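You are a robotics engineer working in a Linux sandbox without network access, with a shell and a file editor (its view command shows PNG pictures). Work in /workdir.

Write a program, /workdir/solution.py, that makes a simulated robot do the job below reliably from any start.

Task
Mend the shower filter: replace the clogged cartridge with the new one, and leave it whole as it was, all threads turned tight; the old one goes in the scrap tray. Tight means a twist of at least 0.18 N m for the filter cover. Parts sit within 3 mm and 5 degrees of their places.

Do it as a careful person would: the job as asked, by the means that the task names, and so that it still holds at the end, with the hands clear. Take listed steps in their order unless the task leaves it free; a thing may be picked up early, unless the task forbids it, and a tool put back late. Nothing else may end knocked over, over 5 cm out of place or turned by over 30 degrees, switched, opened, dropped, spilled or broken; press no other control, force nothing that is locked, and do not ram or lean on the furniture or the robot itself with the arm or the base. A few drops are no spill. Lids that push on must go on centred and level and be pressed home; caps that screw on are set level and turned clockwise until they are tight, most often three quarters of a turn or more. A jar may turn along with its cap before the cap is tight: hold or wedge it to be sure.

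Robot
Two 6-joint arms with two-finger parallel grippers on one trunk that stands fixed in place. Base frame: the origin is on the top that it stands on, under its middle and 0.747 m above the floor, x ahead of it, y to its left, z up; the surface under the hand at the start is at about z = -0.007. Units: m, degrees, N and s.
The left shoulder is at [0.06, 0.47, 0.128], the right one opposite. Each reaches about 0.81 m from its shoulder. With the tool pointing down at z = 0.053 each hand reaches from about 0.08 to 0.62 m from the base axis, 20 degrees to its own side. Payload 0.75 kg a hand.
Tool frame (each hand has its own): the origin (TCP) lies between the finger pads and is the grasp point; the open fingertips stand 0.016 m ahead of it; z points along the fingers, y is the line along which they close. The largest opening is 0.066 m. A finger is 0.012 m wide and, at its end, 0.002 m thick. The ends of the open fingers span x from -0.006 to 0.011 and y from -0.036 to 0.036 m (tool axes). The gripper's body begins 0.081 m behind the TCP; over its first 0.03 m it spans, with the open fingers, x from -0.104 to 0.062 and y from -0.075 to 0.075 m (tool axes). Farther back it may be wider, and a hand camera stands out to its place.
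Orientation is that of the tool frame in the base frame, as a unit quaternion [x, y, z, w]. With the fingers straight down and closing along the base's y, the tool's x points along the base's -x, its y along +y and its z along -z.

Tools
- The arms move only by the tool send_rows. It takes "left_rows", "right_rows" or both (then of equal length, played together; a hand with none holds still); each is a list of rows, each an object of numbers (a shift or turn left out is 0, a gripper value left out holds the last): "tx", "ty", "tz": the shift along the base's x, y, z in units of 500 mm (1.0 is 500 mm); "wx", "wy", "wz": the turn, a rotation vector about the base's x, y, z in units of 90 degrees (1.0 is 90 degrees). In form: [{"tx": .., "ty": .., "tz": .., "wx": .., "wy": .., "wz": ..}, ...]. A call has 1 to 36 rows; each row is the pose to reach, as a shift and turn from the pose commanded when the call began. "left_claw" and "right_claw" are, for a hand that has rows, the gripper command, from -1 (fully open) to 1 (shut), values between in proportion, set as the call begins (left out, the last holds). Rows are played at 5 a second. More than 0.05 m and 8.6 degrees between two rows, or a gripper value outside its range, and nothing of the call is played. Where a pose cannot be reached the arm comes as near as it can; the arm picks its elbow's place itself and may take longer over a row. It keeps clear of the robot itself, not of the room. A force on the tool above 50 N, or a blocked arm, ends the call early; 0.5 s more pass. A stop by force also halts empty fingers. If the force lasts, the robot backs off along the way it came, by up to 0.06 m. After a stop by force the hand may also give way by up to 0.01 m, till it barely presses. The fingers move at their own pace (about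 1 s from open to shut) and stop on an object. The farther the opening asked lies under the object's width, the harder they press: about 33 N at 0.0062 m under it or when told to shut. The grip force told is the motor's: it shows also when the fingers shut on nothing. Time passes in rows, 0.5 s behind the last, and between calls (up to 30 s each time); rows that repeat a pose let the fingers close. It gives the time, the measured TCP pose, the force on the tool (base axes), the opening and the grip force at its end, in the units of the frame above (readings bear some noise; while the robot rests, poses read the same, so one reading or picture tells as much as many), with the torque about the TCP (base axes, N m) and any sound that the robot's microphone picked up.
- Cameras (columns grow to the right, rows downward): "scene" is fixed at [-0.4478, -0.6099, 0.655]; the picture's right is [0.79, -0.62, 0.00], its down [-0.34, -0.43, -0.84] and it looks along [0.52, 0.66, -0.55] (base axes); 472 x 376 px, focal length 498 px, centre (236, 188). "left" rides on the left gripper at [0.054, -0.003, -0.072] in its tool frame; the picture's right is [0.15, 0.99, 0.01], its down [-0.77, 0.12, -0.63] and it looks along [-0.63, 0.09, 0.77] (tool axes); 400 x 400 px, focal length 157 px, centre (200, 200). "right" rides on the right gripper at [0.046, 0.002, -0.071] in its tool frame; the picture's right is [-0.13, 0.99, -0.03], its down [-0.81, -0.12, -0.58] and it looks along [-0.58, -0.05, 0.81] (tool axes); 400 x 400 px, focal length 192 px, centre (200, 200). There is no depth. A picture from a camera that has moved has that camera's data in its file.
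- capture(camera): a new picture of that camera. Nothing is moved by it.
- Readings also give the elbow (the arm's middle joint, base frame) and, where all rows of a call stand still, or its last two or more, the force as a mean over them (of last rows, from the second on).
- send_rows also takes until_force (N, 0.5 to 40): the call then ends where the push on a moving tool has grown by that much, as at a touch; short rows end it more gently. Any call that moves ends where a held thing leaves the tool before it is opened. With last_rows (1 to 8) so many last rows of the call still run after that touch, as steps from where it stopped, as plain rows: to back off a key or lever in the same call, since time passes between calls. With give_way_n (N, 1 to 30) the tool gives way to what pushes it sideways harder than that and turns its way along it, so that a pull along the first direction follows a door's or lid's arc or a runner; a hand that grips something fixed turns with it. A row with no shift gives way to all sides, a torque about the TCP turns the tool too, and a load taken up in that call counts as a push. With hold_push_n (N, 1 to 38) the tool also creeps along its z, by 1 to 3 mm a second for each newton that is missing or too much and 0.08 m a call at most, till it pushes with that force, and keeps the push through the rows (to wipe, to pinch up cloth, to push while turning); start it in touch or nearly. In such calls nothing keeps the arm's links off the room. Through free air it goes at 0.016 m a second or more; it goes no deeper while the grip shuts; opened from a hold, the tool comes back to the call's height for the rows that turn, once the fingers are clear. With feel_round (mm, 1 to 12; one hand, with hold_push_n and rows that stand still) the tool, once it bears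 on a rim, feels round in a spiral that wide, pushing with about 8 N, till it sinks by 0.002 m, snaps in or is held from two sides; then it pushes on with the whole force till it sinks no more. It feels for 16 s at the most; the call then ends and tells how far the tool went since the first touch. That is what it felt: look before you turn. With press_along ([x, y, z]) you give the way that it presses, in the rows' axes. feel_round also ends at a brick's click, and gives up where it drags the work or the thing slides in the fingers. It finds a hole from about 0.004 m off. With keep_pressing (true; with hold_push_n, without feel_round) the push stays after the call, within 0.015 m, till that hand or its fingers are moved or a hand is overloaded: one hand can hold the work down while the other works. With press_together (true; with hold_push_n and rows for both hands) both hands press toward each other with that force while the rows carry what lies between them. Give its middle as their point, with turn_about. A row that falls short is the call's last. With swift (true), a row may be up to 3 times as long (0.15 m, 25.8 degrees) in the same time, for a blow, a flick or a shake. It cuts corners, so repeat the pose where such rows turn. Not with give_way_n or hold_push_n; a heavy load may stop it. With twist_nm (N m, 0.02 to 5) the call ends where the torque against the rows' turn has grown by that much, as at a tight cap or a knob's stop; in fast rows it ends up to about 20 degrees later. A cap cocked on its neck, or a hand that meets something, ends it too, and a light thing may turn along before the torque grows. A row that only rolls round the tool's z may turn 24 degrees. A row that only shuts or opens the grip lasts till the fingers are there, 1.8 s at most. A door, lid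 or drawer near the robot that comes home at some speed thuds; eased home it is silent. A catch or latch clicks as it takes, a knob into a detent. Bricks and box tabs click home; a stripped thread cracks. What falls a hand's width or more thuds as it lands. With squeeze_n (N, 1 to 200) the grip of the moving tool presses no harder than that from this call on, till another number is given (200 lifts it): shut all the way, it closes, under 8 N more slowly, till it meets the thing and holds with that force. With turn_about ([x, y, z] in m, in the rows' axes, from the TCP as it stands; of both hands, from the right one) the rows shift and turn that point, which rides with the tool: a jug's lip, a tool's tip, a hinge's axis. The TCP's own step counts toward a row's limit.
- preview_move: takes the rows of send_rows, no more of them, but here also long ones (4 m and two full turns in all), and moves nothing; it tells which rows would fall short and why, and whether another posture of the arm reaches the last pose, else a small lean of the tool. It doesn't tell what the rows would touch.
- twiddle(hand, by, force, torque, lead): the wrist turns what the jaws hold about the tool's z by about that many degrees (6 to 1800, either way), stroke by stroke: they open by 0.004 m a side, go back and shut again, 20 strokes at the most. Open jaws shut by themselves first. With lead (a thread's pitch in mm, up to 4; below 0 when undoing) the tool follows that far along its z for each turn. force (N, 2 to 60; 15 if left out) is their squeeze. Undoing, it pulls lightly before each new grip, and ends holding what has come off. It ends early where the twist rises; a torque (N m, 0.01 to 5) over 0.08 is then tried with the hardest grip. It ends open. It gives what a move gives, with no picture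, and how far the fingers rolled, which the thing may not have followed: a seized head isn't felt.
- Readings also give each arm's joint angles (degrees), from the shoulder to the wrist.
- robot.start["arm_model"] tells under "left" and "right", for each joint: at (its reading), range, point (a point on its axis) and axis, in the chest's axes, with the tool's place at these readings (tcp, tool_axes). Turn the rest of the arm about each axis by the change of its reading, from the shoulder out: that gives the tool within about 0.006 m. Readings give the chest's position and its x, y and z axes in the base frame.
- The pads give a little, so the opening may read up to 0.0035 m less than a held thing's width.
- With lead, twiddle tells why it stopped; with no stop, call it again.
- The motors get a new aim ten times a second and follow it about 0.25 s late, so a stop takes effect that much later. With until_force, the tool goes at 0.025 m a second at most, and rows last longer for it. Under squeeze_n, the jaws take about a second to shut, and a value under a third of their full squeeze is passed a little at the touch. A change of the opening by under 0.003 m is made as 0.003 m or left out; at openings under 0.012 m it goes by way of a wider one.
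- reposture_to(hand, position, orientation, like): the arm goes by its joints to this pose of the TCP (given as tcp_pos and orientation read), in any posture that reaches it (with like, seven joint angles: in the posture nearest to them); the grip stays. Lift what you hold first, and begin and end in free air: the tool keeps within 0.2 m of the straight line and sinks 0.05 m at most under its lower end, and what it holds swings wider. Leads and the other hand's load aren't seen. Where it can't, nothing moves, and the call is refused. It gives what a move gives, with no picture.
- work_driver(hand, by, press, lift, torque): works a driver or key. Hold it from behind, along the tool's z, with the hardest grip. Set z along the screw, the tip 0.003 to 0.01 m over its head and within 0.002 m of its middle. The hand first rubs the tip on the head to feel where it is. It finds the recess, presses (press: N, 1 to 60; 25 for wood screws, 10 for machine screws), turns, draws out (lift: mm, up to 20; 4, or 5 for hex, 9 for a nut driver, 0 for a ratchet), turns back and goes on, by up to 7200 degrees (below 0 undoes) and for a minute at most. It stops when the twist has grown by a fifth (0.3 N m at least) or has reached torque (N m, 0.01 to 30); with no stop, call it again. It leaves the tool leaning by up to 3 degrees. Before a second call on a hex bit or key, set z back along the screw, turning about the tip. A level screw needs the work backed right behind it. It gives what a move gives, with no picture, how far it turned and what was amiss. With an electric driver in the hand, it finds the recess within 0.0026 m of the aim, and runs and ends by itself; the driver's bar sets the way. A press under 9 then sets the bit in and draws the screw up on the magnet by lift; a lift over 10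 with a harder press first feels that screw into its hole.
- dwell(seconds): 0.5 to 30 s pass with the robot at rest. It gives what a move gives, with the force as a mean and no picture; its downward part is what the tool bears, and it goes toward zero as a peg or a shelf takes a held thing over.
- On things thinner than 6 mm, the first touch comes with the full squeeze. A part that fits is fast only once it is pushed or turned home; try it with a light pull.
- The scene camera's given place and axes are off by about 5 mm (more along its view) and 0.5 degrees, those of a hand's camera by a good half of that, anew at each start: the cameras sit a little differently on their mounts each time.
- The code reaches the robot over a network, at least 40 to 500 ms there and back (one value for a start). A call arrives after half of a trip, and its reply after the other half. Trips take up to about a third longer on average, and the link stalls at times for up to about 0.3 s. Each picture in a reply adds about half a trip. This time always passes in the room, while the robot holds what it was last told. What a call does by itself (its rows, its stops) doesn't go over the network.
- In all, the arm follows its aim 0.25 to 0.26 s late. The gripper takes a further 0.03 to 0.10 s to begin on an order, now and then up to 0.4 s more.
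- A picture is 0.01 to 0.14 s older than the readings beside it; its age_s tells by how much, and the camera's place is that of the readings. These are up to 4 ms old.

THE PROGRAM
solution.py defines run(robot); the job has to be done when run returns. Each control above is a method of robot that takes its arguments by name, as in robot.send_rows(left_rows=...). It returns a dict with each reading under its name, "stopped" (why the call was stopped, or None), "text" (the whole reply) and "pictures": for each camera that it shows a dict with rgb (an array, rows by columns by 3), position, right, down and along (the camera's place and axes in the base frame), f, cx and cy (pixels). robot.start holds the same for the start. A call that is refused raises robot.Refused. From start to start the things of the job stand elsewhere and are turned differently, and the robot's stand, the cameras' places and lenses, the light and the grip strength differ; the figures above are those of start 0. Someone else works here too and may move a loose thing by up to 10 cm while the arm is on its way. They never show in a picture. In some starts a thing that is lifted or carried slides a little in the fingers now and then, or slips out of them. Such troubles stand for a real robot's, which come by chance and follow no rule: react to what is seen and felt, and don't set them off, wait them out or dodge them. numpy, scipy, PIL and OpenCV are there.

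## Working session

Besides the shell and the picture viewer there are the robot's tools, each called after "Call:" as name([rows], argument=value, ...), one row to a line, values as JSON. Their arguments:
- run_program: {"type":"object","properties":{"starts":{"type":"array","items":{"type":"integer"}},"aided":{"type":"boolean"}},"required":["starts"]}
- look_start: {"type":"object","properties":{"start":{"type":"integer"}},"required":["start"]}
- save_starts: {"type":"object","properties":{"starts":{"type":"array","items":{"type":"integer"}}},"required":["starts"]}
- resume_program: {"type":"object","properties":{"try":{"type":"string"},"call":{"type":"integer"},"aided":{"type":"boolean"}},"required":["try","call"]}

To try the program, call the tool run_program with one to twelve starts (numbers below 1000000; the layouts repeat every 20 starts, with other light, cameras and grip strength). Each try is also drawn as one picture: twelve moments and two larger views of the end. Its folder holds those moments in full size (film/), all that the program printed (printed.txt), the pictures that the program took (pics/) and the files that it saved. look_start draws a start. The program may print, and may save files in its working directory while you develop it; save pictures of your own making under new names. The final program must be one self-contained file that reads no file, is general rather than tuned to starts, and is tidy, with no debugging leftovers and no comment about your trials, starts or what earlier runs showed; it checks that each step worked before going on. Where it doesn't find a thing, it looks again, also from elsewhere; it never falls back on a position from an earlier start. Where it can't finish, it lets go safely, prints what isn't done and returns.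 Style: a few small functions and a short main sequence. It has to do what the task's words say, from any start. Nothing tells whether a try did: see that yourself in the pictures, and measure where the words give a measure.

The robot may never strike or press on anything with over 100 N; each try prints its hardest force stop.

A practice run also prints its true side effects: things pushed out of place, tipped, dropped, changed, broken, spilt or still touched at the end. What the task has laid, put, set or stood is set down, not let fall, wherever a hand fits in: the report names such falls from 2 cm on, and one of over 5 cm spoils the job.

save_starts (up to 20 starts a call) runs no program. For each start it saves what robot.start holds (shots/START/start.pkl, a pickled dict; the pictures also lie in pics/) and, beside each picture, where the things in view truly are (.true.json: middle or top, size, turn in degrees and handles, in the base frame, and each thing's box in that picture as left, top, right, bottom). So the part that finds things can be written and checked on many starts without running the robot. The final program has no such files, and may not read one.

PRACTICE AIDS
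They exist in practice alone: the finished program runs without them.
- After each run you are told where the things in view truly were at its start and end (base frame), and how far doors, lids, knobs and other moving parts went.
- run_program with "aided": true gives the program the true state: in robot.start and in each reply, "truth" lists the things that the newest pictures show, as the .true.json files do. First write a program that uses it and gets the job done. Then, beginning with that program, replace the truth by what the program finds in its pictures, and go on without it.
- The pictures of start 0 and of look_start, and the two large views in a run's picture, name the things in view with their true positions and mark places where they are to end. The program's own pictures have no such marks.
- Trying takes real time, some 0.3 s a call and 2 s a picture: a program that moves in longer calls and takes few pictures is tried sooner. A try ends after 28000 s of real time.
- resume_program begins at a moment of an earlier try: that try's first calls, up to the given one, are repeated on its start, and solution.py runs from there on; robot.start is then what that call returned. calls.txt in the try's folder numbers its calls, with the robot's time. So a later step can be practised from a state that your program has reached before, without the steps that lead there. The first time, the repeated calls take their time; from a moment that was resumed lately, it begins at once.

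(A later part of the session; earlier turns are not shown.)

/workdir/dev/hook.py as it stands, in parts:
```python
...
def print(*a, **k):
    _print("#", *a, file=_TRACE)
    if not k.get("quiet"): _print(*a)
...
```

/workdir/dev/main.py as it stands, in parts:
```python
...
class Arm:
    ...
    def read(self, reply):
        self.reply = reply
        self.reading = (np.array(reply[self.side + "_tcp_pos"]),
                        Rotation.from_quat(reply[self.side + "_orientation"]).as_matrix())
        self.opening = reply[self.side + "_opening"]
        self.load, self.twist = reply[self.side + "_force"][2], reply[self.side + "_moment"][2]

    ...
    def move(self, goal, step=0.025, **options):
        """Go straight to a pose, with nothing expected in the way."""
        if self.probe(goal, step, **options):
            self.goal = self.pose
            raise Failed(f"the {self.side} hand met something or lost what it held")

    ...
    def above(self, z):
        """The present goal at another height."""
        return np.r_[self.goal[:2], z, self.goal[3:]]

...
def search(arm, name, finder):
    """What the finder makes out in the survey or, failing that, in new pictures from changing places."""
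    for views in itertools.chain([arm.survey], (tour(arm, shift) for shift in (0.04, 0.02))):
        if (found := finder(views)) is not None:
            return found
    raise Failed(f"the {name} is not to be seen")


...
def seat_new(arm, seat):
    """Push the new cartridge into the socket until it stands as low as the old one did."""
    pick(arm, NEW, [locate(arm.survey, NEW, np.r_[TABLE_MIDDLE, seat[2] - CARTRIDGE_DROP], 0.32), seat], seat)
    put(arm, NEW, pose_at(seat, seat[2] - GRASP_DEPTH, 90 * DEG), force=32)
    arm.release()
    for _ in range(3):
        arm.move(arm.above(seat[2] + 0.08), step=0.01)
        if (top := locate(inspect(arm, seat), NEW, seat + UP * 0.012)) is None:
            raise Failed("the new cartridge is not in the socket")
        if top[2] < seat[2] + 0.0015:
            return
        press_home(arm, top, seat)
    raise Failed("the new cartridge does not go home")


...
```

Call:
run_program(starts=[120,121,122,123,124,125,126,127,128,129,130,131], aided=false)

```text
start 120: the program ran to its end; ended at 568 s after 323 calls; force stops 0; side effects: none; picture: runs/038_start120/film.png
truly, at the start (base frame, m): new cartridge middle [0.019, -0.307, 0.046], turned 38.0 degrees; filter cover middle [0.1, -0.052, 0.1], turned 127.0 degrees; clogged cartridge middle [0.1, -0.052, 0.089], turned -91.0 degrees; leaflet middle [0.391, 0.072, 0.121], turned -109.0 degrees; cross handle middle [0.193, -0.467, 0.002], turned -17.0 degrees; scrap tray middle [0.148, 0.252, 0.01], turned -92.0 degrees; tape measure middle [0.489, -0.614, 0.029], turned -130.0 degrees
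truly, at the end (base frame, m): new cartridge middle [0.1, -0.053, 0.089], turned -43.0 degrees; filter cover middle [0.1, -0.052, 0.098], turned -116.0 degrees; clogged cartridge middle [0.146, 0.245, 0.05], turned -70.0 degrees; cross handle middle [0.193, -0.467, 0.002], turned -17.0 degrees; scrap tray middle [0.148, 0.251, 0.01], turned -92.0 degrees; leaflet middle [0.391, 0.072, 0.121], turned -109.0 degrees
Done: the new cartridge is in, the cover is tight and the old cartridge is in the tray.

start 121: the program ran to its end; ended at 550 s after 317 calls; force stops 0; side effects: none; picture: runs/038_start121/film.png
truly, at the start (base frame, m): new cartridge middle [0.169, -0.316, 0.052], turned -59.0 degrees; filter cover middle [0.149, -0.089, 0.106], turned 10.0 degrees; clogged cartridge middle [0.149, -0.089, 0.096], turned -92.0 degrees; scrap top [0.227, 0.209, 0.002], turned -86.0 degrees; leaflet middle [0.432, -0.1, 0.136], turned -95.0 degrees; scrap tray middle [0.227, 0.209, 0.014], turned -86.0 degrees; cross handle middle [0.29, -0.434, 0.008], turned -19.0 degrees
truly, at the end (base frame, m): new cartridge middle [0.15, -0.09, 0.096], turned -143.0 degrees; filter cover middle [0.149, -0.089, 0.105], turned -65.0 degrees; clogged cartridge middle [0.226, 0.218, 0.056], turned -52.0 degrees; scrap top [0.227, 0.209, 0.002], turned -86.0 degrees; cross handle middle [0.29, -0.434, 0.008], turned -19.0 degrees; scrap tray middle [0.227, 0.209, 0.014], turned -86.0 degrees; leaflet middle [0.432, -0.1, 0.136], turned -95.0 degrees
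Done: the new cartridge is in, the cover is tight and the old cartridge is in the tray.

start 122: the program ran to its end; ended at 681 s after 316 calls; force stops 0; side effects: none; picture: runs/038_start122/film.png
truly, at the start (base frame, m): new cartridge middle [0.114, -0.236, 0.051], turned -32.0 degrees; filter cover middle [0.187, -0.073, 0.101], turned 29.0 degrees; clogged cartridge middle [0.187, -0.073, 0.092], turned -77.0 degrees; scrap top [0.167, 0.228, 0.004], turned -65.0 degrees; leaflet middle [0.486, -0.126, 0.124], turned -83.0 degrees; cross handle middle [0.389, -0.41, 0.009], turned 47.0 degrees; scrap tray middle [0.167, 0.228, 0.016], turned -65.0 degrees
truly, at the end (base frame, m): new cartridge middle [0.187, -0.074, 0.092], turned -155.0 degrees; filter cover middle [0.187, -0.073, 0.1], turned -17.0 degrees; clogged cartridge middle [0.159, 0.223, 0.055], turned -52.0 degrees; scrap top [0.167, 0.228, 0.004], turned -65.0 degrees; scrap tray middle [0.167, 0.228, 0.016], turned -65.0 degrees; cross handle middle [0.389, -0.41, 0.009], turned 47.0 degrees; leaflet middle [0.486, -0.126, 0.124], turned -83.0 degrees
Done: the new cartridge is in, the cover is tight and the old cartridge is in the tray.

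start 123: the program ran to its end; ended at 639 s after 316 calls; force stops 0; side effects: none; picture: runs/038_start123/film.png
truly, at the start (base frame, m): new cartridge middle [0.175, -0.089, 0.048], turned 49.0 degrees; filter cover middle [0.093, -0.153, 0.1], turned -98.0 degrees; clogged cartridge middle [0.093, -0.153, 0.091], turned -98.0 degrees; scrap top [0.202, 0.115, -0.002], turned -107.0 degrees; leaflet middle [0.375, -0.163, 0.134], turned -91.0 degrees; cross handle middle [0.237, -0.541, 0.003], turned -19.0 degrees
truly, at the end (base frame, m): new cartridge middle [0.092, -0.154, 0.091], turned -57.0 degrees; filter cover middle [0.093, -0.153, 0.1], turned 120.0 degrees; clogged cartridge middle [0.201, 0.12, 0.052], turned -48.0 degrees; scrap top [0.202, 0.116, -0.002], turned -107.0 degrees; leaflet middle [0.375, -0.163, 0.134], turned -91.0 degrees; cross handle middle [0.237, -0.541, 0.003], turned -19.0 degrees; scrap tray middle [0.202, 0.116, 0.011], turned -107.0 degrees
Done: the new cartridge is in, the cover is tight and the old cartridge is in the tray.

start 124: the program ran to its end; ended at 647 s after 324 calls; force stops 0; side effects: none; picture: runs/038_start124/film.png
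truly, at the start (base frame, m): new cartridge middle [0.095, -0.181, 0.043], turned 101.0 degrees; filter cover middle [0.171, -0.039, 0.091], turned 114.0 degrees; clogged cartridge middle [0.171, -0.039, 0.081], turned -59.0 degrees; scrap top [0.076, 0.233, -0.001], turned -57.0 degrees; leaflet middle [0.404, 0.151, 0.137], turned -60.0 degrees; cross handle middle [0.489, -0.237, 0.004], turned 16.0 degrees; scrap tray middle [0.076, 0.233, 0.011], turned -57.0 degrees
truly, at the end (base frame, m): new cartridge middle [0.17, -0.039, 0.081], turned -41.0 degrees; filter cover middle [0.171, -0.039, 0.089], turned 79.0 degrees; clogged cartridge middle [0.078, 0.234, 0.047], turned -68.0 degrees; scrap top [0.076, 0.232, -0.001], turned -57.0 degrees; leaflet middle [0.404, 0.151, 0.137], turned -60.0 degrees; scrap tray middle [0.076, 0.232, 0.011], turned -57.0 degrees; cross handle middle [0.489, -0.237, 0.004], turned 16.0 degrees
Done: the new cartridge is in, the cover is tight and the old cartridge is in the tray.

start 125: the program ran to its end; ended at 596 s after 309 calls; force stops 0; side effects: none; picture: runs/038_start125/film.png
truly, at the start (base frame, m): new cartridge middle [0.293, -0.252, 0.044], turned 79.0 degrees; filter cover middle [0.345, -0.09, 0.095], turned -18.0 degrees; clogged cartridge middle [0.345, -0.09, 0.085], turned -88.0 degrees; scrap top [0.385, 0.21, -0.004], turned -82.0 degrees; scrap tray middle [0.385, 0.21, 0.008], turned -82.0 degrees; leaflet middle [0.618, -0.157, 0.119], turned -99.0 degrees; cross handle middle [0.549, -0.437, 0.0], turned -40.0 degrees
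truly, at the end (base frame, m): new cartridge middle [0.345, -0.091, 0.086], turned 15.0 degrees; filter cover middle [0.345, -0.09, 0.095], turned -90.0 degrees; clogged cartridge middle [0.385, 0.21, 0.048], turned -37.0 degrees; scrap top [0.385, 0.21, -0.004], turned -82.0 degrees; scrap tray middle [0.385, 0.21, 0.008], turned -82.0 degrees
Done: the new cartridge is in, the cover is tight and the old cartridge is in the tray.

start 126: the program ran to its end; ended at 682 s after 360 calls; force stops 0; side effects: none; picture: runs/038_start126/film.png
truly, at the start (base frame, m): new cartridge middle [0.3, -0.183, 0.043], turned -56.0 degrees; filter cover middle [0.221, -0.1, 0.091], turned 31.0 degrees; clogged cartridge middle [0.221, -0.1, 0.082], turned -57.0 degrees; scrap top [0.1, 0.188, -0.002], turned -47.0 degrees; leaflet middle [0.402, 0.145, 0.125], turned -58.0 degrees; cross handle middle [0.504, -0.372, 0.003], turned -1.0 degrees; scrap tray middle [0.1, 0.188, 0.011], turned -47.0 degrees
truly, at the end (base frame, m): new cartridge middle [0.221, -0.101, 0.082], turned -130.0 degrees; filter cover middle [0.221, -0.1, 0.09], turned 81.0 degrees; clogged cartridge middle [0.096, 0.179, 0.047], turned -47.0 degrees; scrap top [0.1, 0.188, -0.002], turned -47.0 degrees; leaflet middle [0.402, 0.145, 0.125], turned -58.0 degrees; scrap tray middle [0.1, 0.188, 0.011], turned -47.0 degrees; cross handle middle [0.504, -0.372, 0.003], turned -1.0 degrees
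Done: the new cartridge is in, the cover is tight and the old cartridge is in the tray.

start 127: the program ran to its end; ended at 602 s after 298 calls; force stops 0; side effects: none; picture: runs/038_start127/film.png
truly, at the start (base frame, m): new cartridge middle [0.241, -0.241, 0.046], turned -113.0 degrees; filter cover middle [0.204, -0.088, 0.096], turned 85.0 degrees; clogged cartridge middle [0.204, -0.088, 0.086], turned -97.0 degrees; scrap top [0.315, 0.187, 0.0], turned -100.0 degrees; leaflet middle [0.434, -0.195, 0.136], turned -94.0 degrees; scrap tray middle [0.315, 0.187, 0.012], turned -100.0 degrees; cross handle middle [0.271, -0.482, 0.005], turned -8.0 degrees
truly, at the end (base frame, m): new cartridge middle [0.204, -0.088, 0.086], turned 151.0 degrees; filter cover middle [0.204, -0.088, 0.095], turned -109.0 degrees; clogged cartridge middle [0.317, 0.186, 0.05], turned -54.0 degrees; scrap top [0.315, 0.187, 0.0], turned -100.0 degrees; cross handle middle [0.271, -0.482, 0.005], turned -8.0 degrees; leaflet middle [0.434, -0.195, 0.136], turned -94.0 degrees; scrap tray middle [0.315, 0.187, 0.012], turned -100.0 degrees
Done: the new cartridge is in, the cover is tight and the old cartridge is in the tray.

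start 128: the program ran to its end; ended at 636 s after 357 calls; force stops 0; side effects: none; picture: runs/038_start128/film.png
truly, at the start (base frame, m): new cartridge middle [0.124, -0.153, 0.045], turned -7.0 degrees; filter cover middle [0.184, -0.126, 0.093], turned -81.0 degrees; clogged cartridge middle [0.184, -0.126, 0.084], turned -81.0 degrees; scrap top [0.196, 0.178, 0.0], turned -93.0 degrees; leaflet middle [0.5, -0.158, 0.133], turned -84.0 degrees; scrap tray middle [0.196, 0.178, 0.012], turned -93.0 degrees; cross handle middle [0.464, -0.466, 0.005], turned 52.0 degrees
truly, at the end (base frame, m): new cartridge middle [0.184, -0.128, 0.085], turned 178.0 degrees; filter cover middle [0.184, -0.126, 0.093], turned 114.0 degrees; clogged cartridge middle [0.198, 0.178, 0.049], turned -47.0 degrees; scrap top [0.196, 0.178, 0.0], turned -93.0 degrees; scrap tray middle [0.196, 0.178, 0.012], turned -93.0 degrees; cross handle middle [0.464, -0.466, 0.005], turned 52.0 degrees; leaflet middle [0.5, -0.158, 0.133], turned -84.0 degrees
Done: the new cartridge is in, the cover is tight and the old cartridge is in the tray.

start 129: the program ran to its end; ended at 560 s after 309 calls; force stops 0; side effects: none; picture: runs/038_start129/film.png
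truly, at the start (base frame, m): new cartridge middle [0.158, -0.275, 0.048], turned -62.0 degrees; filter cover middle [0.175, -0.02, 0.099], turned -91.0 degrees; clogged cartridge middle [0.175, -0.02, 0.09], turned -91.0 degrees; scrap top [0.25, 0.261, 0.0], turned -84.0 degrees; leaflet middle [0.415, -0.118, 0.127], turned -93.0 degrees; scrap tray middle [0.25, 0.261, 0.012], turned -84.0 degrees; cross handle middle [0.369, -0.429, 0.004], turned 56.0 degrees
truly, at the end (base frame, m): new cartridge middle [0.175, -0.02, 0.09], turned -140.0 degrees; filter cover middle [0.175, -0.02, 0.099], turned -27.0 degrees; clogged cartridge middle [0.253, 0.26, 0.052], turned -53.0 degrees; scrap top [0.251, 0.26, 0.0], turned -84.0 degrees; scrap tray middle [0.251, 0.26, 0.012], turned -84.0 degrees; cross handle middle [0.369, -0.429, 0.004], turned 56.0 degrees; leaflet middle [0.415, -0.118, 0.127], turned -93.0 degrees; tape measure middle [0.475, -0.57, 0.026], turned -76.0 degrees
Done: the new cartridge is in, the cover is tight and the old cartridge is in the tray.

start 130: the program ran to its end; ended at 1053 s after 636 calls; force stops 0; side effects: none; picture: runs/038_start130/film.png
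truly, at the start (base frame, m): new cartridge middle [0.144, -0.184, 0.041], turned 28.0 degrees; filter cover middle [0.114, -0.077, 0.089], turned -42.0 degrees; clogged cartridge middle [0.114, -0.077, 0.08], turned -97.0 degrees; scrap top [0.203, 0.218, -0.004], turned -94.0 degrees; leaflet middle [0.333, -0.147, 0.126], turned -98.0 degrees; scrap tray middle [0.203, 0.218, 0.009], turned -94.0 degrees; cross handle middle [0.219, -0.559, 0.001], turned -60.0 degrees
truly, at the end (base frame, m): new cartridge middle [0.114, -0.078, 0.08], turned -144.0 degrees; filter cover middle [-0.003, -0.221, 0.037], turned -42.0 degrees; clogged cartridge middle [0.202, 0.221, 0.045], turned -56.0 degrees; scrap top [0.203, 0.218, -0.004], turned -94.0 degrees; leaflet middle [0.333, -0.147, 0.126], turned -98.0 degrees; scrap tray middle [0.203, 0.218, 0.009], turned -94.0 degrees; cross handle middle [0.219, -0.559, 0.001], turned -60.0 degrees
Trying again: the new cartridge does not go home.
Trying again: the new cartridge does not go home.
Not done: new cartridge in, cover on and tight (the new cartridge does not go home).

start 131: the program ran to its end; ended at 591 s after 342 calls; force stops 0; side effects: none; picture: runs/038_start131/film.png
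truly, at the start (base frame, m): new cartridge middle [0.159, -0.178, 0.043], turned -171.0 degrees; filter cover middle [0.303, -0.099, 0.09], turned 93.0 degrees; clogged cartridge middle [0.303, -0.099, 0.081], turned -94.0 degrees; scrap top [0.391, 0.162, 0.0], turned -103.0 degrees; scrap tray middle [0.391, 0.162, 0.011], turned -103.0 degrees; leaflet middle [0.619, -0.147, 0.134], turned -99.0 degrees; cross handle middle [0.369, -0.518, 0.005], turned -59.0 degrees
truly, at the end (base frame, m): new cartridge middle [0.302, -0.099, 0.081], turned 54.0 degrees; filter cover middle [0.303, -0.099, 0.089], turned 76.0 degrees; clogged cartridge middle [0.393, 0.161, 0.047], turned -45.0 degrees; scrap top [0.391, 0.162, 0.0], turned -103.0 degrees; cross handle middle [0.369, -0.518, 0.005], turned -59.0 degrees; scrap tray middle [0.391, 0.162, 0.011], turned -103.0 degrees
Done: the new cartridge is in, the cover is tight and the old cartridge is in the tray.
```

View /workdir/runs/038_start130/film.png

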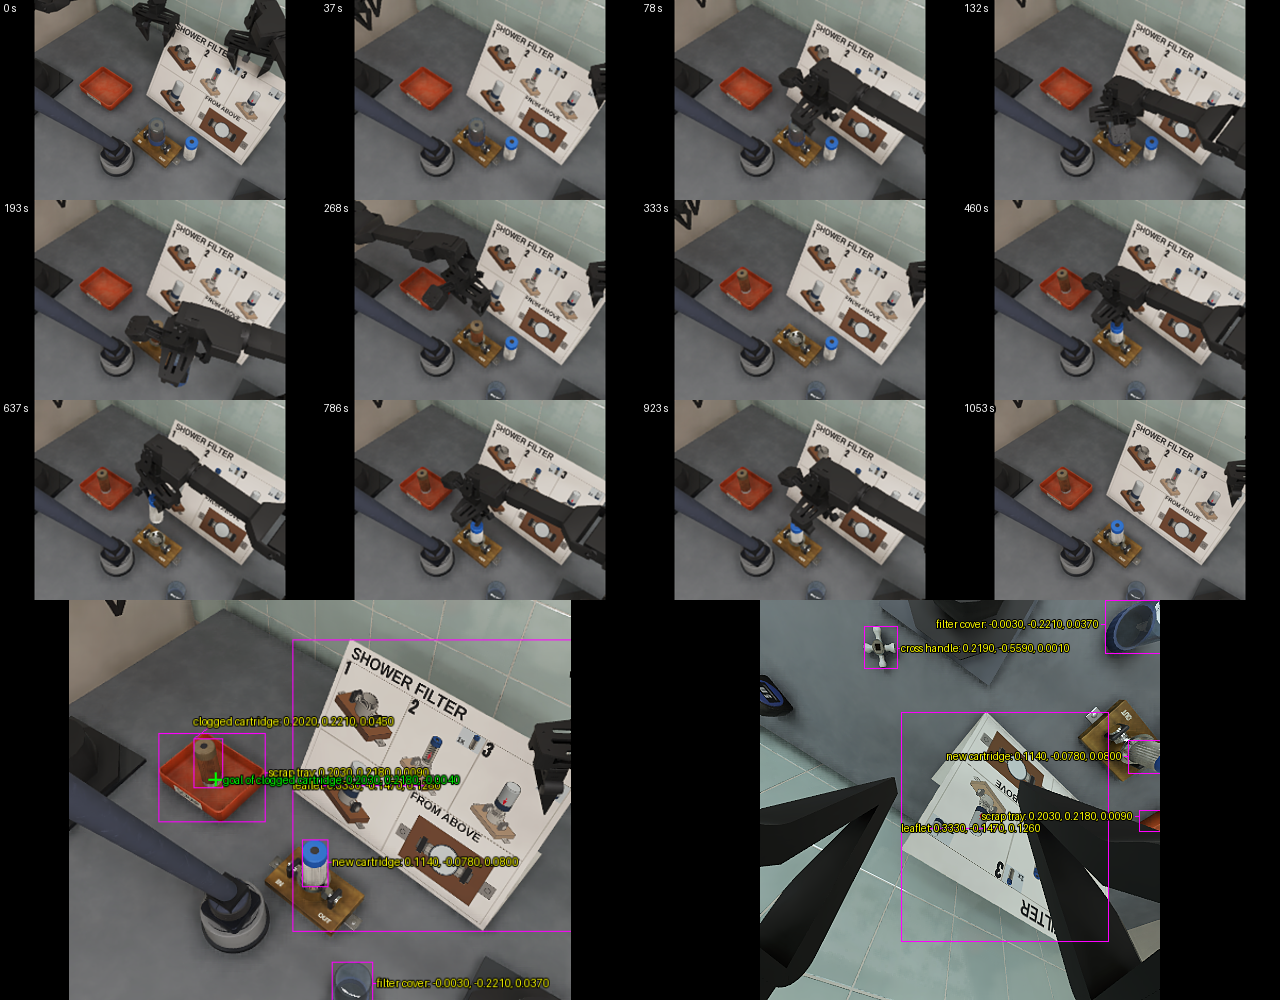

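```bash
cd /workdir && ls runs/038_start130 && ls runs/038_start130/pics | wc -l && cat dev/build.py && ls dev && sed -n 1,60p runs/038_start130/calls.txt | cut -c1-150
```

```text
calls.txt
film
film.png
pics
printed.txt
solution.py
192
"""solution.py = main.py + notes + logging hook"""
import sys
s=open('/workdir/dev/main.py').read()
def before(line,note):
    global s
    assert s.count(line)==1,(line,s.count(line))
    i=s.index(line); j=s.rfind('\n',0,i)+1; s=s[:j]+s[j:i]+note+'\n'+s[j:]
before("return top if score >","note('locate', part.name, len(views), half, top * 1000, '%.2f' % score)")
before("return middle if score >","note('tray', len(views), middle * 1000, '%.2f' % score)")
before("if score < 0.35 or","note('fallen', part.name, len(views), half, middle * 1000, '%.0f %.2f' % (np.degrees(np.arctan2(way[1], way[0])), score))")
before("if room < ","note('park', place * 1000, '%.3f' % room)")
before("return total","note('turned %.0f' % (total / DEG))")
s+=open('/workdir/dev/hook.py').read()
for extra in sys.argv[1:]: s+=open(extra).read()
open('/workdir/solution.py','w').write(s)
aid1.py
aid2.py
ba.py
build.py
cal_t.py
core.py
drop.py
ed.py
exp_fric.py
fitm.py
fric.py
fric2.py
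fric3.py
hook.py
kin.py
lib0.py
main.py
main_v1.py
main_v2.py
main_v3.py
main_v4.py
main_v5.py
n.sh
off.py
p1.py
p2.py
p3.py
p4.py
p5.py
sfm.py
sheet.py
slides.py
state.py
t.sh
tr.py
viz.py
1 1.3 s send_rows
2 2.3 s reposture_to
3 5.7 s send_rows
4 7.2 s send_rows
5 8.2 s reposture_to
6 10.6 s send_rows
7 11.6 s send_rows
8 11.8 s capture
9 14.9 s send_rows
10 15.2 s capture
11 18.7 s send_rows
12 19.0 s capture
13 21.6 s send_rows
14 21.9 s capture
15 25.2 s send_rows
16 25.4 s capture
17 28.8 s send_rows
18 29.0 s capture
19 31.0 s send_rows
20 31.3 s capture
21 33.1 s send_rows
22 33.4 s capture
23 35.2 s send_rows
24 35.5 s capture
25 36.6 s send_rows
26 37.5 s send_rows
27 39.5 s send_rows
28 42.5 s send_rows
29 42.7 s capture
30 45.8 s send_rows
31 46.0 s capture
32 49.5 s send_rows
33 49.8 s capture
34 52.4 s send_rows
35 52.7 s capture
36 55.9 s send_rows
37 56.2 s capture
38 59.4 s send_rows
39 59.7 s capture
40 61.6 s send_rows
41 61.8 s capture
42 63.7 s send_rows
43 64.0 s capture
44 65.9 s send_rows
45 66.1 s capture
46 67.1 s send_rows
47 68.1 s send_rows
48 70.2 s send_rows
49 77.7 s send_rows
50 77.9 s capture
51 82.0 s send_rows
52 82.2 s capture
53 86.4 s send_rows
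54 86.6 s capture
55 90.7 s send_rows
56 91.0 s capture
57 102.1 s send_rows
58 103.1 s send_rows
59 104.3 s send_rows
60 108.3 s send_rows
```

```bash
cd /workdir && python3 dev/build.py && cat dev/hook.py dev/n.sh dev/off.py
```

```text
# ---------------- development logging (not part of the final program) ----------------
import pickle as _pickle, sys as _sys, traceback as _tb
np.set_printoptions(linewidth=200, suppress=True, precision=1)
_LOG = []
_SHORT = {"filter cover": "cov", "clogged cartridge": "old", "new cartridge": "new", "scrap tray": "tray"}
_LAST = {}
_N = [0]
_TRACE = open("trace.txt", "w")
_print = print
def print(*a, **k):
    _print("#", *a, file=_TRACE)
    if not k.get("quiet"): _print(*a)
def note(*a):
    print(*a, quiet=True)
def _truth(r):
    out = ""
    for t in r.get("truth") or []:
        if t["name"] in _SHORT:
            s = "%s(%d,%d,%d y%d t%d)" % (_SHORT[t["name"]], *[round(1000 * c) for c in t["centre"]], t["yaw"], t["tilt"])
            if _LAST.get(t["name"]) != s: out += " " + s
            _LAST[t["name"]] = s
    return out
def _who():
    f, names = _sys._getframe(2), []
    while f is not None and f.f_code.co_name != "run":
        names.append(f.f_code.co_name); f = f.f_back
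    return "/".join(n for n in names[::-1] if n[0] not in "_<" and n != "move")[-38:]
_send, _look, _anchor = Arm.send, Arm.look, Arm.anchor
def _anchor2(self):
    _LAST["stop"] = self.reply.get("stopped")
    p, text = self.pose, self.reply["text"]; _anchor(self); _N[0] += 1
    _print("%d %s anchor moved" % (_N[0], self.side[0]), (self.pose - p)[:3] * 1000, "".join(" !" + l for l in text.split("\n") if not l.startswith(("left_", "right_", "left joints", "right joints", "chest", "clock", "stopped", "stops so"))), file=_TRACE)
Arm.anchor = _anchor2
def _send2(self, commands, **o):
    s = _send(self, commands, **o); r = self.reply; _N[0] += 1
    k = np.array([1000] * 3 + [1 / DEG] * 3); f = lambda v: ",".join("%.1f" % x for x in v)
    _print("%d %.0fs %s %s at(%s r%.0f) err(%s) F(%s) Mz%.2f op%.1f%s%s%s" % (_N[0], r["clock"], self.side[0], _who(), f((self.pose * k)[:3]), self.pose[5] / DEG, f((self.pose - self.goal) * k), ",".join("%.0f" % x for x in r[self.side + "_force"]),
           self.twist, self.opening * 1000, _truth(r), " STOP %s" % _LAST["stop"] if s else "", "".join(" !" + l for l in r["text"].split("\n") if not l.startswith(("left_", "right_", "left joints", "right joints", "chest", "clock", "stopped", "stops so")))), file=_TRACE)
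    _LOG.append(("send", _N[0], self.side, _who(), r, commands, o, self.errors.copy(), self.goal.copy()))
    return s
def _look2(self):
    r = self.robot.capture(camera=self.side); _N[0] += 1
    _print("%d %s %s look%s" % (_N[0], self.side[0], _who(), _truth(r)), file=_TRACE)
    _LOG.append(("look", _N[0], self.side, _who(), r["pictures"][self.side], self.reply, self.errors.copy(), dict(_LAST), r.get("truth")))
    return View(self, r["pictures"][self.side])
Arm.send, Arm.look = _send2, _look2
_run = run
def run(robot):
    try:
        note(_truth(robot.start))
        _LOG.append(("start", 0, None, None, robot.start))
        _run(robot)
    except Exception:
        note(_tb.format_exc()); _print(_tb.format_exc()[-300:])
    finally:
        _TRACE.close()
        _pickle.dump(_LOG, open("log.pkl", "wb"))
#!/bin/bash
# n.sh run pattern count: notes and stops from the first match on
n=$(grep -n "$2" runs/$1/trace.txt | head -1 | cut -d: -f1); awk -v n=$n 'NR>=n-2 { if ($1 ~ /^[0-9]+$/) c=$1; if (/^#/ || /STOP/ || / !/) print c, $0 }' runs/$1/trace.txt | sed 's/; the commanded pose is now the measured one//; s/ err([^)]*)//; s/  */ /g; s/ cartridge//' | head -$3 | cut -c1-${4:-250}
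"""offline access to logged pictures"""
import sys,pickle,types,numpy as np,cv2,glob
sys.path.insert(0,'/workdir/dev')
from viz import tile
np.set_printoptions(linewidth=200,suppress=True,precision=1)
NAMES={'filter cover':'cov','new cartridge':'new','clogged cartridge':'old','scrap tray':'tray','leaflet':'leaf'}
def load(run,M):
    L=pickle.load(open('/workdir/runs/'+run+'/log.pkl','rb')); out=[]; tr={}
    arms={s:M.Arm(types.SimpleNamespace(start=L[0][4]),s) for s in ('left','right')}
    for e in L:
        for t in (e[8] if e[0]=='look' else e[4].get('truth')) or []:
            if t['name'] in NAMES: tr[NAMES[t['name']]]=t
        if e[0]=='look':
            a=arms[e[2]]; a.read(e[5]); a.errors=e[6]
            v=M.View(a,e[4]); v.n,v.side,v.who,v.truth,v.op,v.reply=e[1],e[2],e[3],dict(tr),a.opening,e[5]; out.append(v)
    return out
def show(v,k=1,txt=''):
    im=cv2.resize(np.ascontiguousarray(v.rgb[...,::-1]),None,fx=k,fy=k,interpolation=cv2.INTER_CUBIC if k>1 else cv2.INTER_AREA)
    cv2.putText(im,'%d %s'%(v.n,txt),(3,14),0,0.45,(0,255,255)); return im
def save(ims,cols): cv2.imwrite('/workdir/tmp/s.png',tile(ims,cols))
def prepare(V,M):
    from scipy import ndimage
    for s in ('left','right'):
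        S=[v for v in V if v.side==s][:9]; arm=S[0].arm; arm.survey=S
        logs=np.array([v.logs for v in S]); b=logs.mean(-1).max(0)
        arm.fingers=ndimage.binary_dilation(ndimage.binary_opening(b<np.percentile(b,[8,60]).mean()),iterations=4)
        arm.table_colour=np.median(logs[:,:logs.shape[1]//3],axis=(0,1,2))
def seat_of(run):
    import re
    l=[l for l in open('/workdir/runs/'+run+'/trace.txt') if l.startswith('# locate filter 4')][0]
    return np.array([float(x) for x in re.search(r'\[(.*)\]',l).group(1).split()])/1000
```

Call:
run_program(starts=[130], aided=true)

```text
start 130: the program ran to its end; ended at 610 s after 323 calls; force stops 0; side effects: none; picture: runs/039_start130/film.png
truly, at the start (base frame, m): new cartridge middle [0.144, -0.184, 0.041], turned 28.0 degrees; filter cover middle [0.114, -0.077, 0.089], turned -42.0 degrees; clogged cartridge middle [0.114, -0.077, 0.08], turned -97.0 degrees; scrap top [0.203, 0.218, -0.004], turned -94.0 degrees; leaflet middle [0.333, -0.147, 0.126], turned -98.0 degrees; scrap tray middle [0.203, 0.218, 0.009], turned -94.0 degrees; cross handle middle [0.219, -0.559, 0.001], turned -60.0 degrees
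truly, at the end (base frame, m): new cartridge middle [0.114, -0.077, 0.08], turned -160.0 degrees; filter cover middle [0.114, -0.077, 0.088], turned 178.0 degrees; clogged cartridge middle [0.205, 0.221, 0.045], turned -62.0 degrees; scrap top [0.203, 0.218, -0.004], turned -94.0 degrees; leaflet middle [0.333, -0.147, 0.126], turned -98.0 degrees; scrap tray middle [0.203, 0.218, 0.009], turned -94.0 degrees; cross handle middle [0.219, -0.559, 0.001], turned -60.0 degrees
Done: the new cartridge is in, the cover is tight and the old cartridge is in the tray.
```

```bash
cd /workdir && cp dev/main.py solution.py && cat > dev/seatstat.py <<'E'
import glob,re,sys,numpy as np
rows=[]
for f in sorted(glob.glob('/workdir/runs/0[23]*/trace.txt')):
    run=f.split('/')[-2]
    if int(run[:3])<int(sys.argv[1]): continue
    seat=None; old0=None; new=None; who=''
    out=[]
    for l in open(f):
        m=re.search(r'old\((-?\d+),(-?\d+),(-?\d+)',l)
        if m and old0 is None: old0=np.array(list(map(int,m.groups())))
        m=re.search(r'new\((-?\d+),(-?\d+),(-?\d+) y-?\d+ t(\d+)',l)
        if m: new=np.array(list(map(int,m.groups())))
        if not l.startswith('#'): who=l
        if l.startswith('# locate filter 4'): seat=np.array([float(x) for x in re.search(r'\[(.*)\]',l).group(1).split()])
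        if l.startswith('# locate new cartridge 4 0.04') :
            top=np.array([float(x) for x in re.search(r'\[(.*)\]',l).group(1).split()])
            out.append('%.0f/%d'%(top[2]-seat[2],new[2]-old0[2])); rows.append((top[2]-seat[2],new[2]-old0[2]))
    if out: print(run,'seat-old %.1f'%(seat[2]-old0[2]),' '.join(out))
rows=np.array(rows)
import collections
print(sorted(collections.Counter((int(b),int(round(a))) for a,b in rows).items()))
E
python3 dev/seatstat.py 26 | tail -80
```

```text
026_start36 seat-old 46.7 -36/-37 1/0
026_start40 seat-old 55.7 -42/-43 0/0
026_start41 seat-old 51.7 -41/-44 1/0
026_start42 seat-old 53.0 -42/-41 0/0
026_start43 seat-old 53.7 -42/-43 0/0
026_start44 seat-old 47.7 -38/-38 0/0
026_start45 seat-old 56.0 -42/-41 -1/1
026_start46 seat-old 45.7 -38/-39 1/0
026_start47 seat-old 48.3 -39/-40 1/0
026_start48 seat-old 48.3 -38/-39 1/1
026_start49 seat-old 54.7 -44/-42 0/0
026_start51 seat-old 44.7 -36/-38 0/0
027_start20 seat-old 54.0 -43/-43 -1/0
027_start21 seat-old 50.7 -42/-44 -1/0
027_start22 seat-old 55.7 -41/-41 0/0
027_start23 seat-old 54.7 -42/-43 -60/-76 -60/-43
027_start24 seat-old 47.7 -38/-38 1/0
027_start36 seat-old 46.7 -36/-37 -53/-65 -53/-65
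027_start45 seat-old 60.0 -45/-41 -67/-73 -60/-73 -44/-41 -8/-19 -67/-19 -26/-19 -27/-20 -8/-6
027_start47 seat-old 49.3 -39/-40 1/0
028_start20 seat-old 55.0 0/0
028_start22 seat-old 51.7 0/0
028_start23 seat-old 55.7 -1/0
028_start24 seat-old 46.7 0/0
028_start47 seat-old 49.3 0/0
033_start21 seat-old 50.7 -1/0
033_start22 seat-old 53.7 0/0
033_start45 seat-old 62.0 -1/0
033_start60 seat-old 54.7 -1/0
033_start61 seat-old 51.7 0/0
033_start62 seat-old 54.7 0/0
033_start63 seat-old 56.0 0/0
033_start64 seat-old 48.3 0/0
033_start65 seat-old 57.0 0/1
033_start66 seat-old 45.7 1/0
033_start67 seat-old 48.3 0/0
033_start68 seat-old 47.3 1/0
034_start13 seat-old 49.3 1/0
034_start21 seat-old 51.7 0/0
034_start45 seat-old 58.0 -1/0
034_start62 seat-old 53.7 0/0
034_start67 seat-old 50.3 -1/0
034_start69 seat-old 53.7 0/0
035_start71 seat-old 45.7 0/0
035_start72 seat-old 50.3 1/0
035_start73 seat-old 51.3 0/0
035_start74 seat-old 45.0 10/10 1/0
035_start75 seat-old 52.3 1/0
035_start77 seat-old 50.3 1/0
035_start78 seat-old 47.3 1/0
035_start79 seat-old 45.0 0/0
035_start80 seat-old 56.7 -2/0
036_start83 seat-old 54.7 -1/0
036_start84 seat-old 48.3 0/0
036_start85 seat-old 56.0 0/0
036_start86 seat-old 43.7 1/0
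036_start87 seat-old 48.3 0/0
036_start88 seat-old 46.3 1/0
036_start89 seat-old 54.7 0/0
036_start91 seat-old 43.7 1/0
036_start92 seat-old 50.3 1/0
036_start96 seat-old 45.7 1/0
036_start98 seat-old 49.3 0/0
036_start99 seat-old 47.0 1/1
037_start100 seat-old 54.0 1/0
037_start101 seat-old 50.7 0/0
037_start102 seat-old 53.7 1/0
037_start103 seat-old 54.7 1/0
037_start110 seat-old 49.3 1/0
037_start116 seat-old 46.7 0/0
037_start117 seat-old 48.3 1/0
037_start119 seat-old 46.7 1/0
037_start93 seat-old 45.3 0/0
037_start94 seat-old 44.0 1/0
037_start95 seat-old 47.7 1/0
037_start97 seat-old 47.3 0/0
039_start130 seat-old 50.3 1/0
[((-76, -60), 1), ((-73, -67), 1), ((-73, -60), 1), ((-65, -53), 2), ((-44, -42), 1), ((-44, -41), 1), ((-43, -60), 1), ((-43, -43), 1), ((-43, -42), 3), ((-42, -44), 1), ((-41, -45), 1), ((-41, -44), 1), ((-41, -42), 2), ((-41, -41), 1), ((-40, -39), 2), ((-39, -38), 2), ((-38, -38), 2), ((-38, -36), 1), ((-37, -36), 2), ((-20, -27), 1), ((-19, -67), 1), ((-19, -26), 1), ((-19, -8), 1), ((-6, -8), 1), ((0, -2), 1), ((0, -1), 9), ((0, 0), 32), ((0, 1), 28), ((1, -1), 1), ((1, 0), 1), ((1, 1), 2), ((10, 10), 1)]
```

```bash
cd /workdir && python3 - <<'E'
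p='dev/main.py'
s=open(p).read()
a='''    """Push the new cartridge into the socket until it stands as low as the old one did."""
'''
b='''    """Push the new cartridge in as low as the old one stood, or to within 3 mm of that once it has been pressed."""
'''
assert a in s; s=s.replace(a,b)
a='''    for _ in range(3):
        arm.move(arm.above(seat[2] + 0.08), step=0.01)
'''
b='''    for allowed_mm in (1, 2, 3):
        arm.move(arm.above(seat[2] + 0.08), step=0.01)
'''
assert a in s; s=s.replace(a,b)
a='''        if top[2] < seat[2] + 0.0015:
'''
b='''        if round(1000 * (top[2] - seat[2])) <= allowed_mm:
'''
assert a in s; s=s.replace(a,b)
open(p,'w').write(s)
E
cp dev/main.py solution.py; awk 'length>120' solution.py | wc -l; grep -n -A15 "^def seat_new" solution.py
```

```text
0
773:def seat_new(arm, seat):
774-    """Push the new cartridge in as low as the old one stood, or to within 3 mm of that once it has been pressed."""
775-    pick(arm, NEW, [locate(arm.survey, NEW, np.r_[TABLE_MIDDLE, seat[2] - CARTRIDGE_DROP], 0.32), seat], seat)
776-    put(arm, NEW, pose_at(seat, seat[2] - GRASP_DEPTH, 90 * DEG), force=32)
777-    arm.release()
778-    for allowed_mm in (1, 2, 3):
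779-        arm.move(arm.above(seat[2] + 0.08), step=0.01)
780-        if (top := locate(inspect(arm, seat), NEW, seat + UP * 0.012)) is None:
781-            raise Failed("the new cartridge is not in the socket")
782-        if round(1000 * (top[2] - seat[2])) <= allowed_mm:
783-            return
784-        press_home(arm, top, seat)
785-    raise Failed("the new cartridge does not go home")
786-
787-
788-def press_home(arm, top, seat):
```

Call:
run_program(starts=[132,133,134,135,136,137,138,139,150,141,142,143], aided=false)

```text
start 132: the program ran to its end; ended at 532 s after 314 calls; force stops 0; side effects: none; picture: runs/040_start132/film.png
truly, at the start (base frame, m): new cartridge middle [0.166, -0.185, 0.042], turned -25.0 degrees; filter cover middle [0.177, -0.056, 0.093], turned -23.0 degrees; clogged cartridge middle [0.177, -0.056, 0.083], turned -87.0 degrees; scrap top [0.236, 0.236, -0.004], turned -90.0 degrees; leaflet middle [0.393, -0.132, 0.114], turned -78.0 degrees; scrap tray middle [0.236, 0.236, 0.008], turned -90.0 degrees; cross handle middle [0.379, -0.459, 0.0], turned -53.0 degrees
truly, at the end (base frame, m): new cartridge middle [0.177, -0.057, 0.083], turned -35.0 degrees; filter cover middle [0.177, -0.056, 0.092], turned 128.0 degrees; clogged cartridge middle [0.236, 0.235, 0.047], turned -57.0 degrees; scrap top [0.237, 0.235, -0.004], turned -90.0 degrees; scrap tray middle [0.237, 0.235, 0.008], turned -90.0 degrees; cross handle middle [0.379, -0.459, 0.0], turned -53.0 degrees; leaflet middle [0.393, -0.132, 0.114], turned -78.0 degrees
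Done: the new cartridge is in, the cover is tight and the old cartridge is in the tray.

start 133: the program ran to its end; ended at 561 s after 321 calls; force stops 0; side effects: none; picture: runs/040_start133/film.png
truly, at the start (base frame, m): new cartridge middle [0.174, -0.028, 0.048], turned -15.0 degrees; filter cover middle [0.108, -0.077, 0.098], turned -84.0 degrees; clogged cartridge middle [0.108, -0.077, 0.089], turned -84.0 degrees; scrap top [0.127, 0.216, 0.001], turned -86.0 degrees; leaflet middle [0.394, -0.118, 0.138], turned -87.0 degrees; scrap tray middle [0.127, 0.216, 0.012], turned -86.0 degrees; cross handle middle [0.338, -0.508, 0.006], turned -19.0 degrees; tape measure middle [0.483, -0.559, 0.031], turned -142.0 degrees
truly, at the end (base frame, m): new cartridge middle [0.107, -0.078, 0.089], turned -143.0 degrees; filter cover middle [0.108, -0.077, 0.098], turned -18.0 degrees; clogged cartridge middle [0.129, 0.208, 0.052], turned -65.0 degrees; scrap top [0.127, 0.216, 0.001], turned -86.0 degrees; cross handle middle [0.338, -0.508, 0.006], turned -19.0 degrees; scrap tray middle [0.127, 0.216, 0.012], turned -86.0 degrees; leaflet middle [0.394, -0.118, 0.138], turned -87.0 degrees; tape measure middle [0.483, -0.559, 0.031], turned -142.0 degrees
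Done: the new cartridge is in, the cover is tight and the old cartridge is in the tray.

start 134: the program ran to its end; ended at 631 s after 321 calls; force stops 0; side effects: none; picture: runs/040_start134/film.png
truly, at the start (base frame, m): new cartridge middle [0.323, -0.209, 0.039], turned -47.0 degrees; filter cover middle [0.175, -0.022, 0.084], turned -95.0 degrees; clogged cartridge middle [0.175, -0.022, 0.076], turned -95.0 degrees; scrap top [0.279, 0.247, -0.003], turned -90.0 degrees; leaflet middle [0.507, 0.084, 0.129], turned -94.0 degrees; scrap tray middle [0.279, 0.247, 0.01], turned -90.0 degrees; cross handle middle [0.284, -0.369, 0.002], turned -31.0 degrees
truly, at the end (base frame, m): new cartridge middle [0.175, -0.022, 0.076], turned -60.0 degrees; filter cover middle [0.175, -0.022, 0.084], turned -16.0 degrees; clogged cartridge middle [0.281, 0.245, 0.043], turned -65.0 degrees; scrap top [0.279, 0.247, -0.003], turned -90.0 degrees; cross handle middle [0.284, -0.369, 0.002], turned -31.0 degrees; scrap tray middle [0.279, 0.247, 0.01], turned -90.0 degrees; tape measure middle [0.468, -0.56, 0.024], turned -63.0 degrees
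Done: the new cartridge is in, the cover is tight and the old cartridge is in the tray.

start 135: the program ran to its end; ended at 729 s after 338 calls; force stops 0; side effects: none; picture: runs/040_start135/film.png
truly, at the start (base frame, m): new cartridge middle [0.103, -0.263, 0.04], turned 28.0 degrees; filter cover middle [0.162, -0.04, 0.088], turned -87.0 degrees; clogged cartridge middle [0.162, -0.04, 0.079], turned -87.0 degrees; scrap top [0.195, 0.272, -0.005], turned -103.0 degrees; leaflet middle [0.471, 0.086, 0.125], turned -79.0 degrees; scrap tray middle [0.195, 0.272, 0.007], turned -103.0 degrees; cross handle middle [0.275, -0.433, 0.0], turned 16.0 degrees
truly, at the end (base frame, m): new cartridge middle [0.162, -0.041, 0.079], turned -49.0 degrees; filter cover middle [0.162, -0.04, 0.088], turned 11.0 degrees; clogged cartridge middle [0.197, 0.272, 0.044], turned -64.0 degrees; scrap top [0.195, 0.272, -0.005], turned -103.0 degrees; cross handle middle [0.275, -0.433, 0.0], turned 16.0 degrees; scrap tray middle [0.195, 0.272, 0.007], turned -103.0 degrees; leaflet middle [0.471, 0.086, 0.125], turned -79.0 degrees
Done: the new cartridge is in, the cover is tight and the old cartridge is in the tray.

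start 136: the program ran to its end; ended at 527 s after 318 calls; force stops 0; side effects: none; picture: runs/040_start136/film.png
truly, at the start (base frame, m): new cartridge middle [0.288, -0.201, 0.044], turned -17.0 degrees; filter cover middle [0.176, -0.211, 0.09], turned -14.0 degrees; clogged cartridge middle [0.176, -0.211, 0.081], turned -102.0 degrees; scrap top [0.312, 0.051, 0.001], turned -87.0 degrees; leaflet middle [0.461, -0.343, 0.137], turned -94.0 degrees; cross handle middle [0.27, -0.645, 0.006], turned 6.0 degrees
truly, at the end (base frame, m): new cartridge middle [0.176, -0.211, 0.081], turned -92.0 degrees; filter cover middle [0.176, -0.211, 0.09], turned -81.0 degrees; clogged cartridge middle [0.314, 0.053, 0.048], turned -40.0 degrees; scrap top [0.312, 0.051, 0.001], turned -87.0 degrees; leaflet middle [0.461, -0.343, 0.137], turned -94.0 degrees; cross handle middle [0.27, -0.645, 0.006], turned 6.0 degrees
Done: the new cartridge is in, the cover is tight and the old cartridge is in the tray.

start 137: the program ran to its end; ended at 586 s after 324 calls; force stops 0; side effects: none; picture: runs/040_start137/film.png
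truly, at the start (base frame, m): new cartridge middle [0.267, -0.168, 0.042], turned 5.0 degrees; filter cover middle [0.151, -0.135, 0.092], turned -78.0 degrees; clogged cartridge middle [0.151, -0.135, 0.083], turned -78.0 degrees; scrap top [0.13, 0.18, -0.005], turned -71.0 degrees; leaflet middle [0.435, -0.19, 0.123], turned -81.0 degrees; scrap tray middle [0.13, 0.18, 0.007], turned -71.0 degrees; cross handle middle [0.411, -0.493, 0.0], turned -4.0 degrees
truly, at the end (base frame, m): new cartridge middle [0.151, -0.135, 0.083], turned -96.0 degrees; filter cover middle [0.151, -0.135, 0.092], turned 27.0 degrees; clogged cartridge middle [0.126, 0.177, 0.046], turned -49.0 degrees; scrap top [0.13, 0.18, -0.005], turned -71.0 degrees; leaflet middle [0.435, -0.19, 0.123], turned -81.0 degrees; cross handle middle [0.411, -0.493, 0.0], turned -4.0 degrees; scrap tray middle [0.13, 0.18, 0.007], turned -71.0 degrees
Done: the new cartridge is in, the cover is tight and the old cartridge is in the tray.

start 138: the program ran to its end; ended at 694 s after 320 calls; force stops 0; side effects: none; picture: runs/040_start138/film.png
truly, at the start (base frame, m): new cartridge middle [0.061, -0.287, 0.046], turned -92.0 degrees; filter cover middle [0.095, -0.117, 0.094], turned 25.0 degrees; clogged cartridge middle [0.095, -0.117, 0.085], turned -88.0 degrees; leaflet middle [0.327, -0.193, 0.136], turned -101.0 degrees; cross handle middle [0.287, -0.499, 0.006], turned -22.0 degrees; scrap tray middle [0.156, 0.173, 0.012], turned -90.0 degrees
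truly, at the end (base frame, m): new cartridge middle [0.095, -0.117, 0.085], turned 98.0 degrees; filter cover middle [0.095, -0.117, 0.093], turned 51.0 degrees; clogged cartridge middle [0.149, 0.173, 0.05], turned -54.0 degrees; leaflet middle [0.327, -0.193, 0.136], turned -101.0 degrees; cross handle middle [0.287, -0.499, 0.006], turned -22.0 degrees; scrap tray middle [0.156, 0.173, 0.012], turned -90.0 degrees
Done: the new cartridge is in, the cover is tight and the old cartridge is in the tray.

start 139: the program ran to its end; ended at 573 s after 324 calls; force stops 0; side effects: none; picture: runs/040_start139/film.png
truly, at the start (base frame, m): new cartridge middle [-0.001, -0.187, 0.04], turned -84.0 degrees; filter cover middle [0.112, -0.117, 0.085], turned -90.0 degrees; clogged cartridge middle [0.112, -0.117, 0.077], turned -90.0 degrees; scrap top [0.176, 0.17, -0.002], turned -84.0 degrees; leaflet middle [0.316, -0.243, 0.134], turned -90.0 degrees; cross handle middle [0.296, -0.519, 0.003], turned 11.0 degrees; scrap tray middle [0.176, 0.17, 0.01], turned -84.0 degrees
truly, at the end (base frame, m): new cartridge middle [0.112, -0.118, 0.077], turned -163.0 degrees; filter cover middle [0.112, -0.117, 0.085], turned -119.0 degrees; clogged cartridge middle [0.183, 0.155, 0.044], turned -58.0 degrees; scrap top [0.177, 0.169, -0.002], turned -84.0 degrees; leaflet middle [0.316, -0.243, 0.134], turned -90.0 degrees; cross handle middle [0.296, -0.519, 0.003], turned 11.0 degrees; scrap tray middle [0.177, 0.169, 0.01], turned -84.0 degrees
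Done: the new cartridge is in, the cover is tight and the old cartridge is in the tray.

start 150: the program ran to its end; ended at 562 s after 324 calls; force stops 0; side effects: none; picture: runs/040_start150/film.png
truly, at the start (base frame, m): new cartridge middle [0.144, -0.184, 0.041], turned 28.0 degrees; filter cover middle [0.114, -0.077, 0.089], turned -42.0 degrees; clogged cartridge middle [0.114, -0.077, 0.08], turned -97.0 degrees; scrap top [0.203, 0.218, -0.004], turned -94.0 degrees; leaflet middle [0.333, -0.147, 0.126], turned -99.0 degrees; scrap tray middle [0.203, 0.218, 0.009], turned -94.0 degrees
truly, at the end (base frame, m): new cartridge middle [0.114, -0.077, 0.08], turned -143.0 degrees; filter cover middle [0.114, -0.077, 0.088], turned 173.0 degrees; clogged cartridge middle [0.205, 0.216, 0.045], turned -59.0 degrees; scrap top [0.203, 0.218, -0.004], turned -94.0 degrees; leaflet middle [0.333, -0.147, 0.126], turned -99.0 degrees; scrap tray middle [0.203, 0.218, 0.009], turned -94.0 degrees; cross handle middle [0.219, -0.559, 0.001], turned -60.0 degrees
Done: the new cartridge is in, the cover is tight and the old cartridge is in the tray.

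start 141: the program ran to its end; ended at 506 s after 302 calls; force stops 0; side effects: none; picture: runs/040_start141/film.png
truly, at the start (base frame, m): new cartridge middle [0.169, -0.316, 0.052], turned -59.0 degrees; filter cover middle [0.149, -0.089, 0.106], turned 10.0 degrees; clogged cartridge middle [0.149, -0.089, 0.096], turned -92.0 degrees; scrap top [0.227, 0.209, 0.002], turned -86.0 degrees; scrap tray middle [0.227, 0.209, 0.014], turned -86.0 degrees; cross handle middle [0.29, -0.434, 0.008], turned -19.0 degrees; leaflet middle [0.432, -0.1, 0.136], turned -95.0 degrees
truly, at the end (base frame, m): new cartridge middle [0.149, -0.09, 0.096], turned -127.0 degrees; filter cover middle [0.149, -0.089, 0.105], turned -34.0 degrees; clogged cartridge middle [0.227, 0.208, 0.056], turned -53.0 degrees; scrap top [0.227, 0.209, 0.002], turned -86.0 degrees; cross handle middle [0.29, -0.434, 0.008], turned -19.0 degrees; scrap tray middle [0.227, 0.209, 0.014], turned -86.0 degrees; leaflet middle [0.432, -0.1, 0.136], turned -95.0 degrees
Done: the new cartridge is in, the cover is tight and the old cartridge is in the tray.

start 142: the program ran to its end; ended at 555 s after 312 calls; force stops 0; side effects: none; picture: runs/040_start142/film.png
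truly, at the start (base frame, m): new cartridge middle [0.114, -0.236, 0.051], turned -32.0 degrees; filter cover middle [0.187, -0.073, 0.101], turned 29.0 degrees; clogged cartridge middle [0.187, -0.073, 0.092], turned -77.0 degrees; scrap top [0.167, 0.228, 0.004], turned -65.0 degrees; leaflet middle [0.486, -0.126, 0.124], turned -83.0 degrees; scrap tray middle [0.167, 0.228, 0.016], turned -65.0 degrees; cross handle middle [0.389, -0.41, 0.009], turned 47.0 degrees
truly, at the end (base frame, m): new cartridge middle [0.187, -0.074, 0.092], turned -155.0 degrees; filter cover middle [0.187, -0.073, 0.1], turned -83.0 degrees; clogged cartridge middle [0.171, 0.228, 0.055], turned -49.0 degrees; scrap top [0.167, 0.228, 0.004], turned -65.0 degrees; scrap tray middle [0.167, 0.228, 0.016], turned -65.0 degrees; cross handle middle [0.389, -0.41, 0.009], turned 47.0 degrees; leaflet middle [0.486, -0.126, 0.124], turned -83.0 degrees
Done: the new cartridge is in, the cover is tight and the old cartridge is in the tray.

start 143: the program ran to its end; ended at 670 s after 328 calls; force stops 0; side effects: none; picture: runs/040_start143/film.png
truly, at the start (base frame, m): new cartridge middle [0.175, -0.089, 0.048], turned 49.0 degrees; filter cover middle [0.093, -0.153, 0.1], turned -98.0 degrees; clogged cartridge middle [0.093, -0.153, 0.091], turned -98.0 degrees; scrap top [0.202, 0.115, -0.002], turned -107.0 degrees; leaflet middle [0.375, -0.163, 0.134], turned -91.0 degrees; cross handle middle [0.237, -0.541, 0.003], turned -19.0 degrees
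truly, at the end (base frame, m): new cartridge middle [0.093, -0.153, 0.091], turned 2.0 degrees; filter cover middle [0.093, -0.153, 0.1], turned 164.0 degrees; clogged cartridge middle [0.195, 0.11, 0.052], turned -50.0 degrees; scrap top [0.202, 0.115, -0.002], turned -107.0 degrees; leaflet middle [0.375, -0.163, 0.134], turned -91.0 degrees; cross handle middle [0.237, -0.541, 0.003], turned -19.0 degrees; scrap tray middle [0.202, 0.115, 0.011], turned -107.0 degrees
Done: the new cartridge is in, the cover is tight and the old cartridge is in the tray.
```

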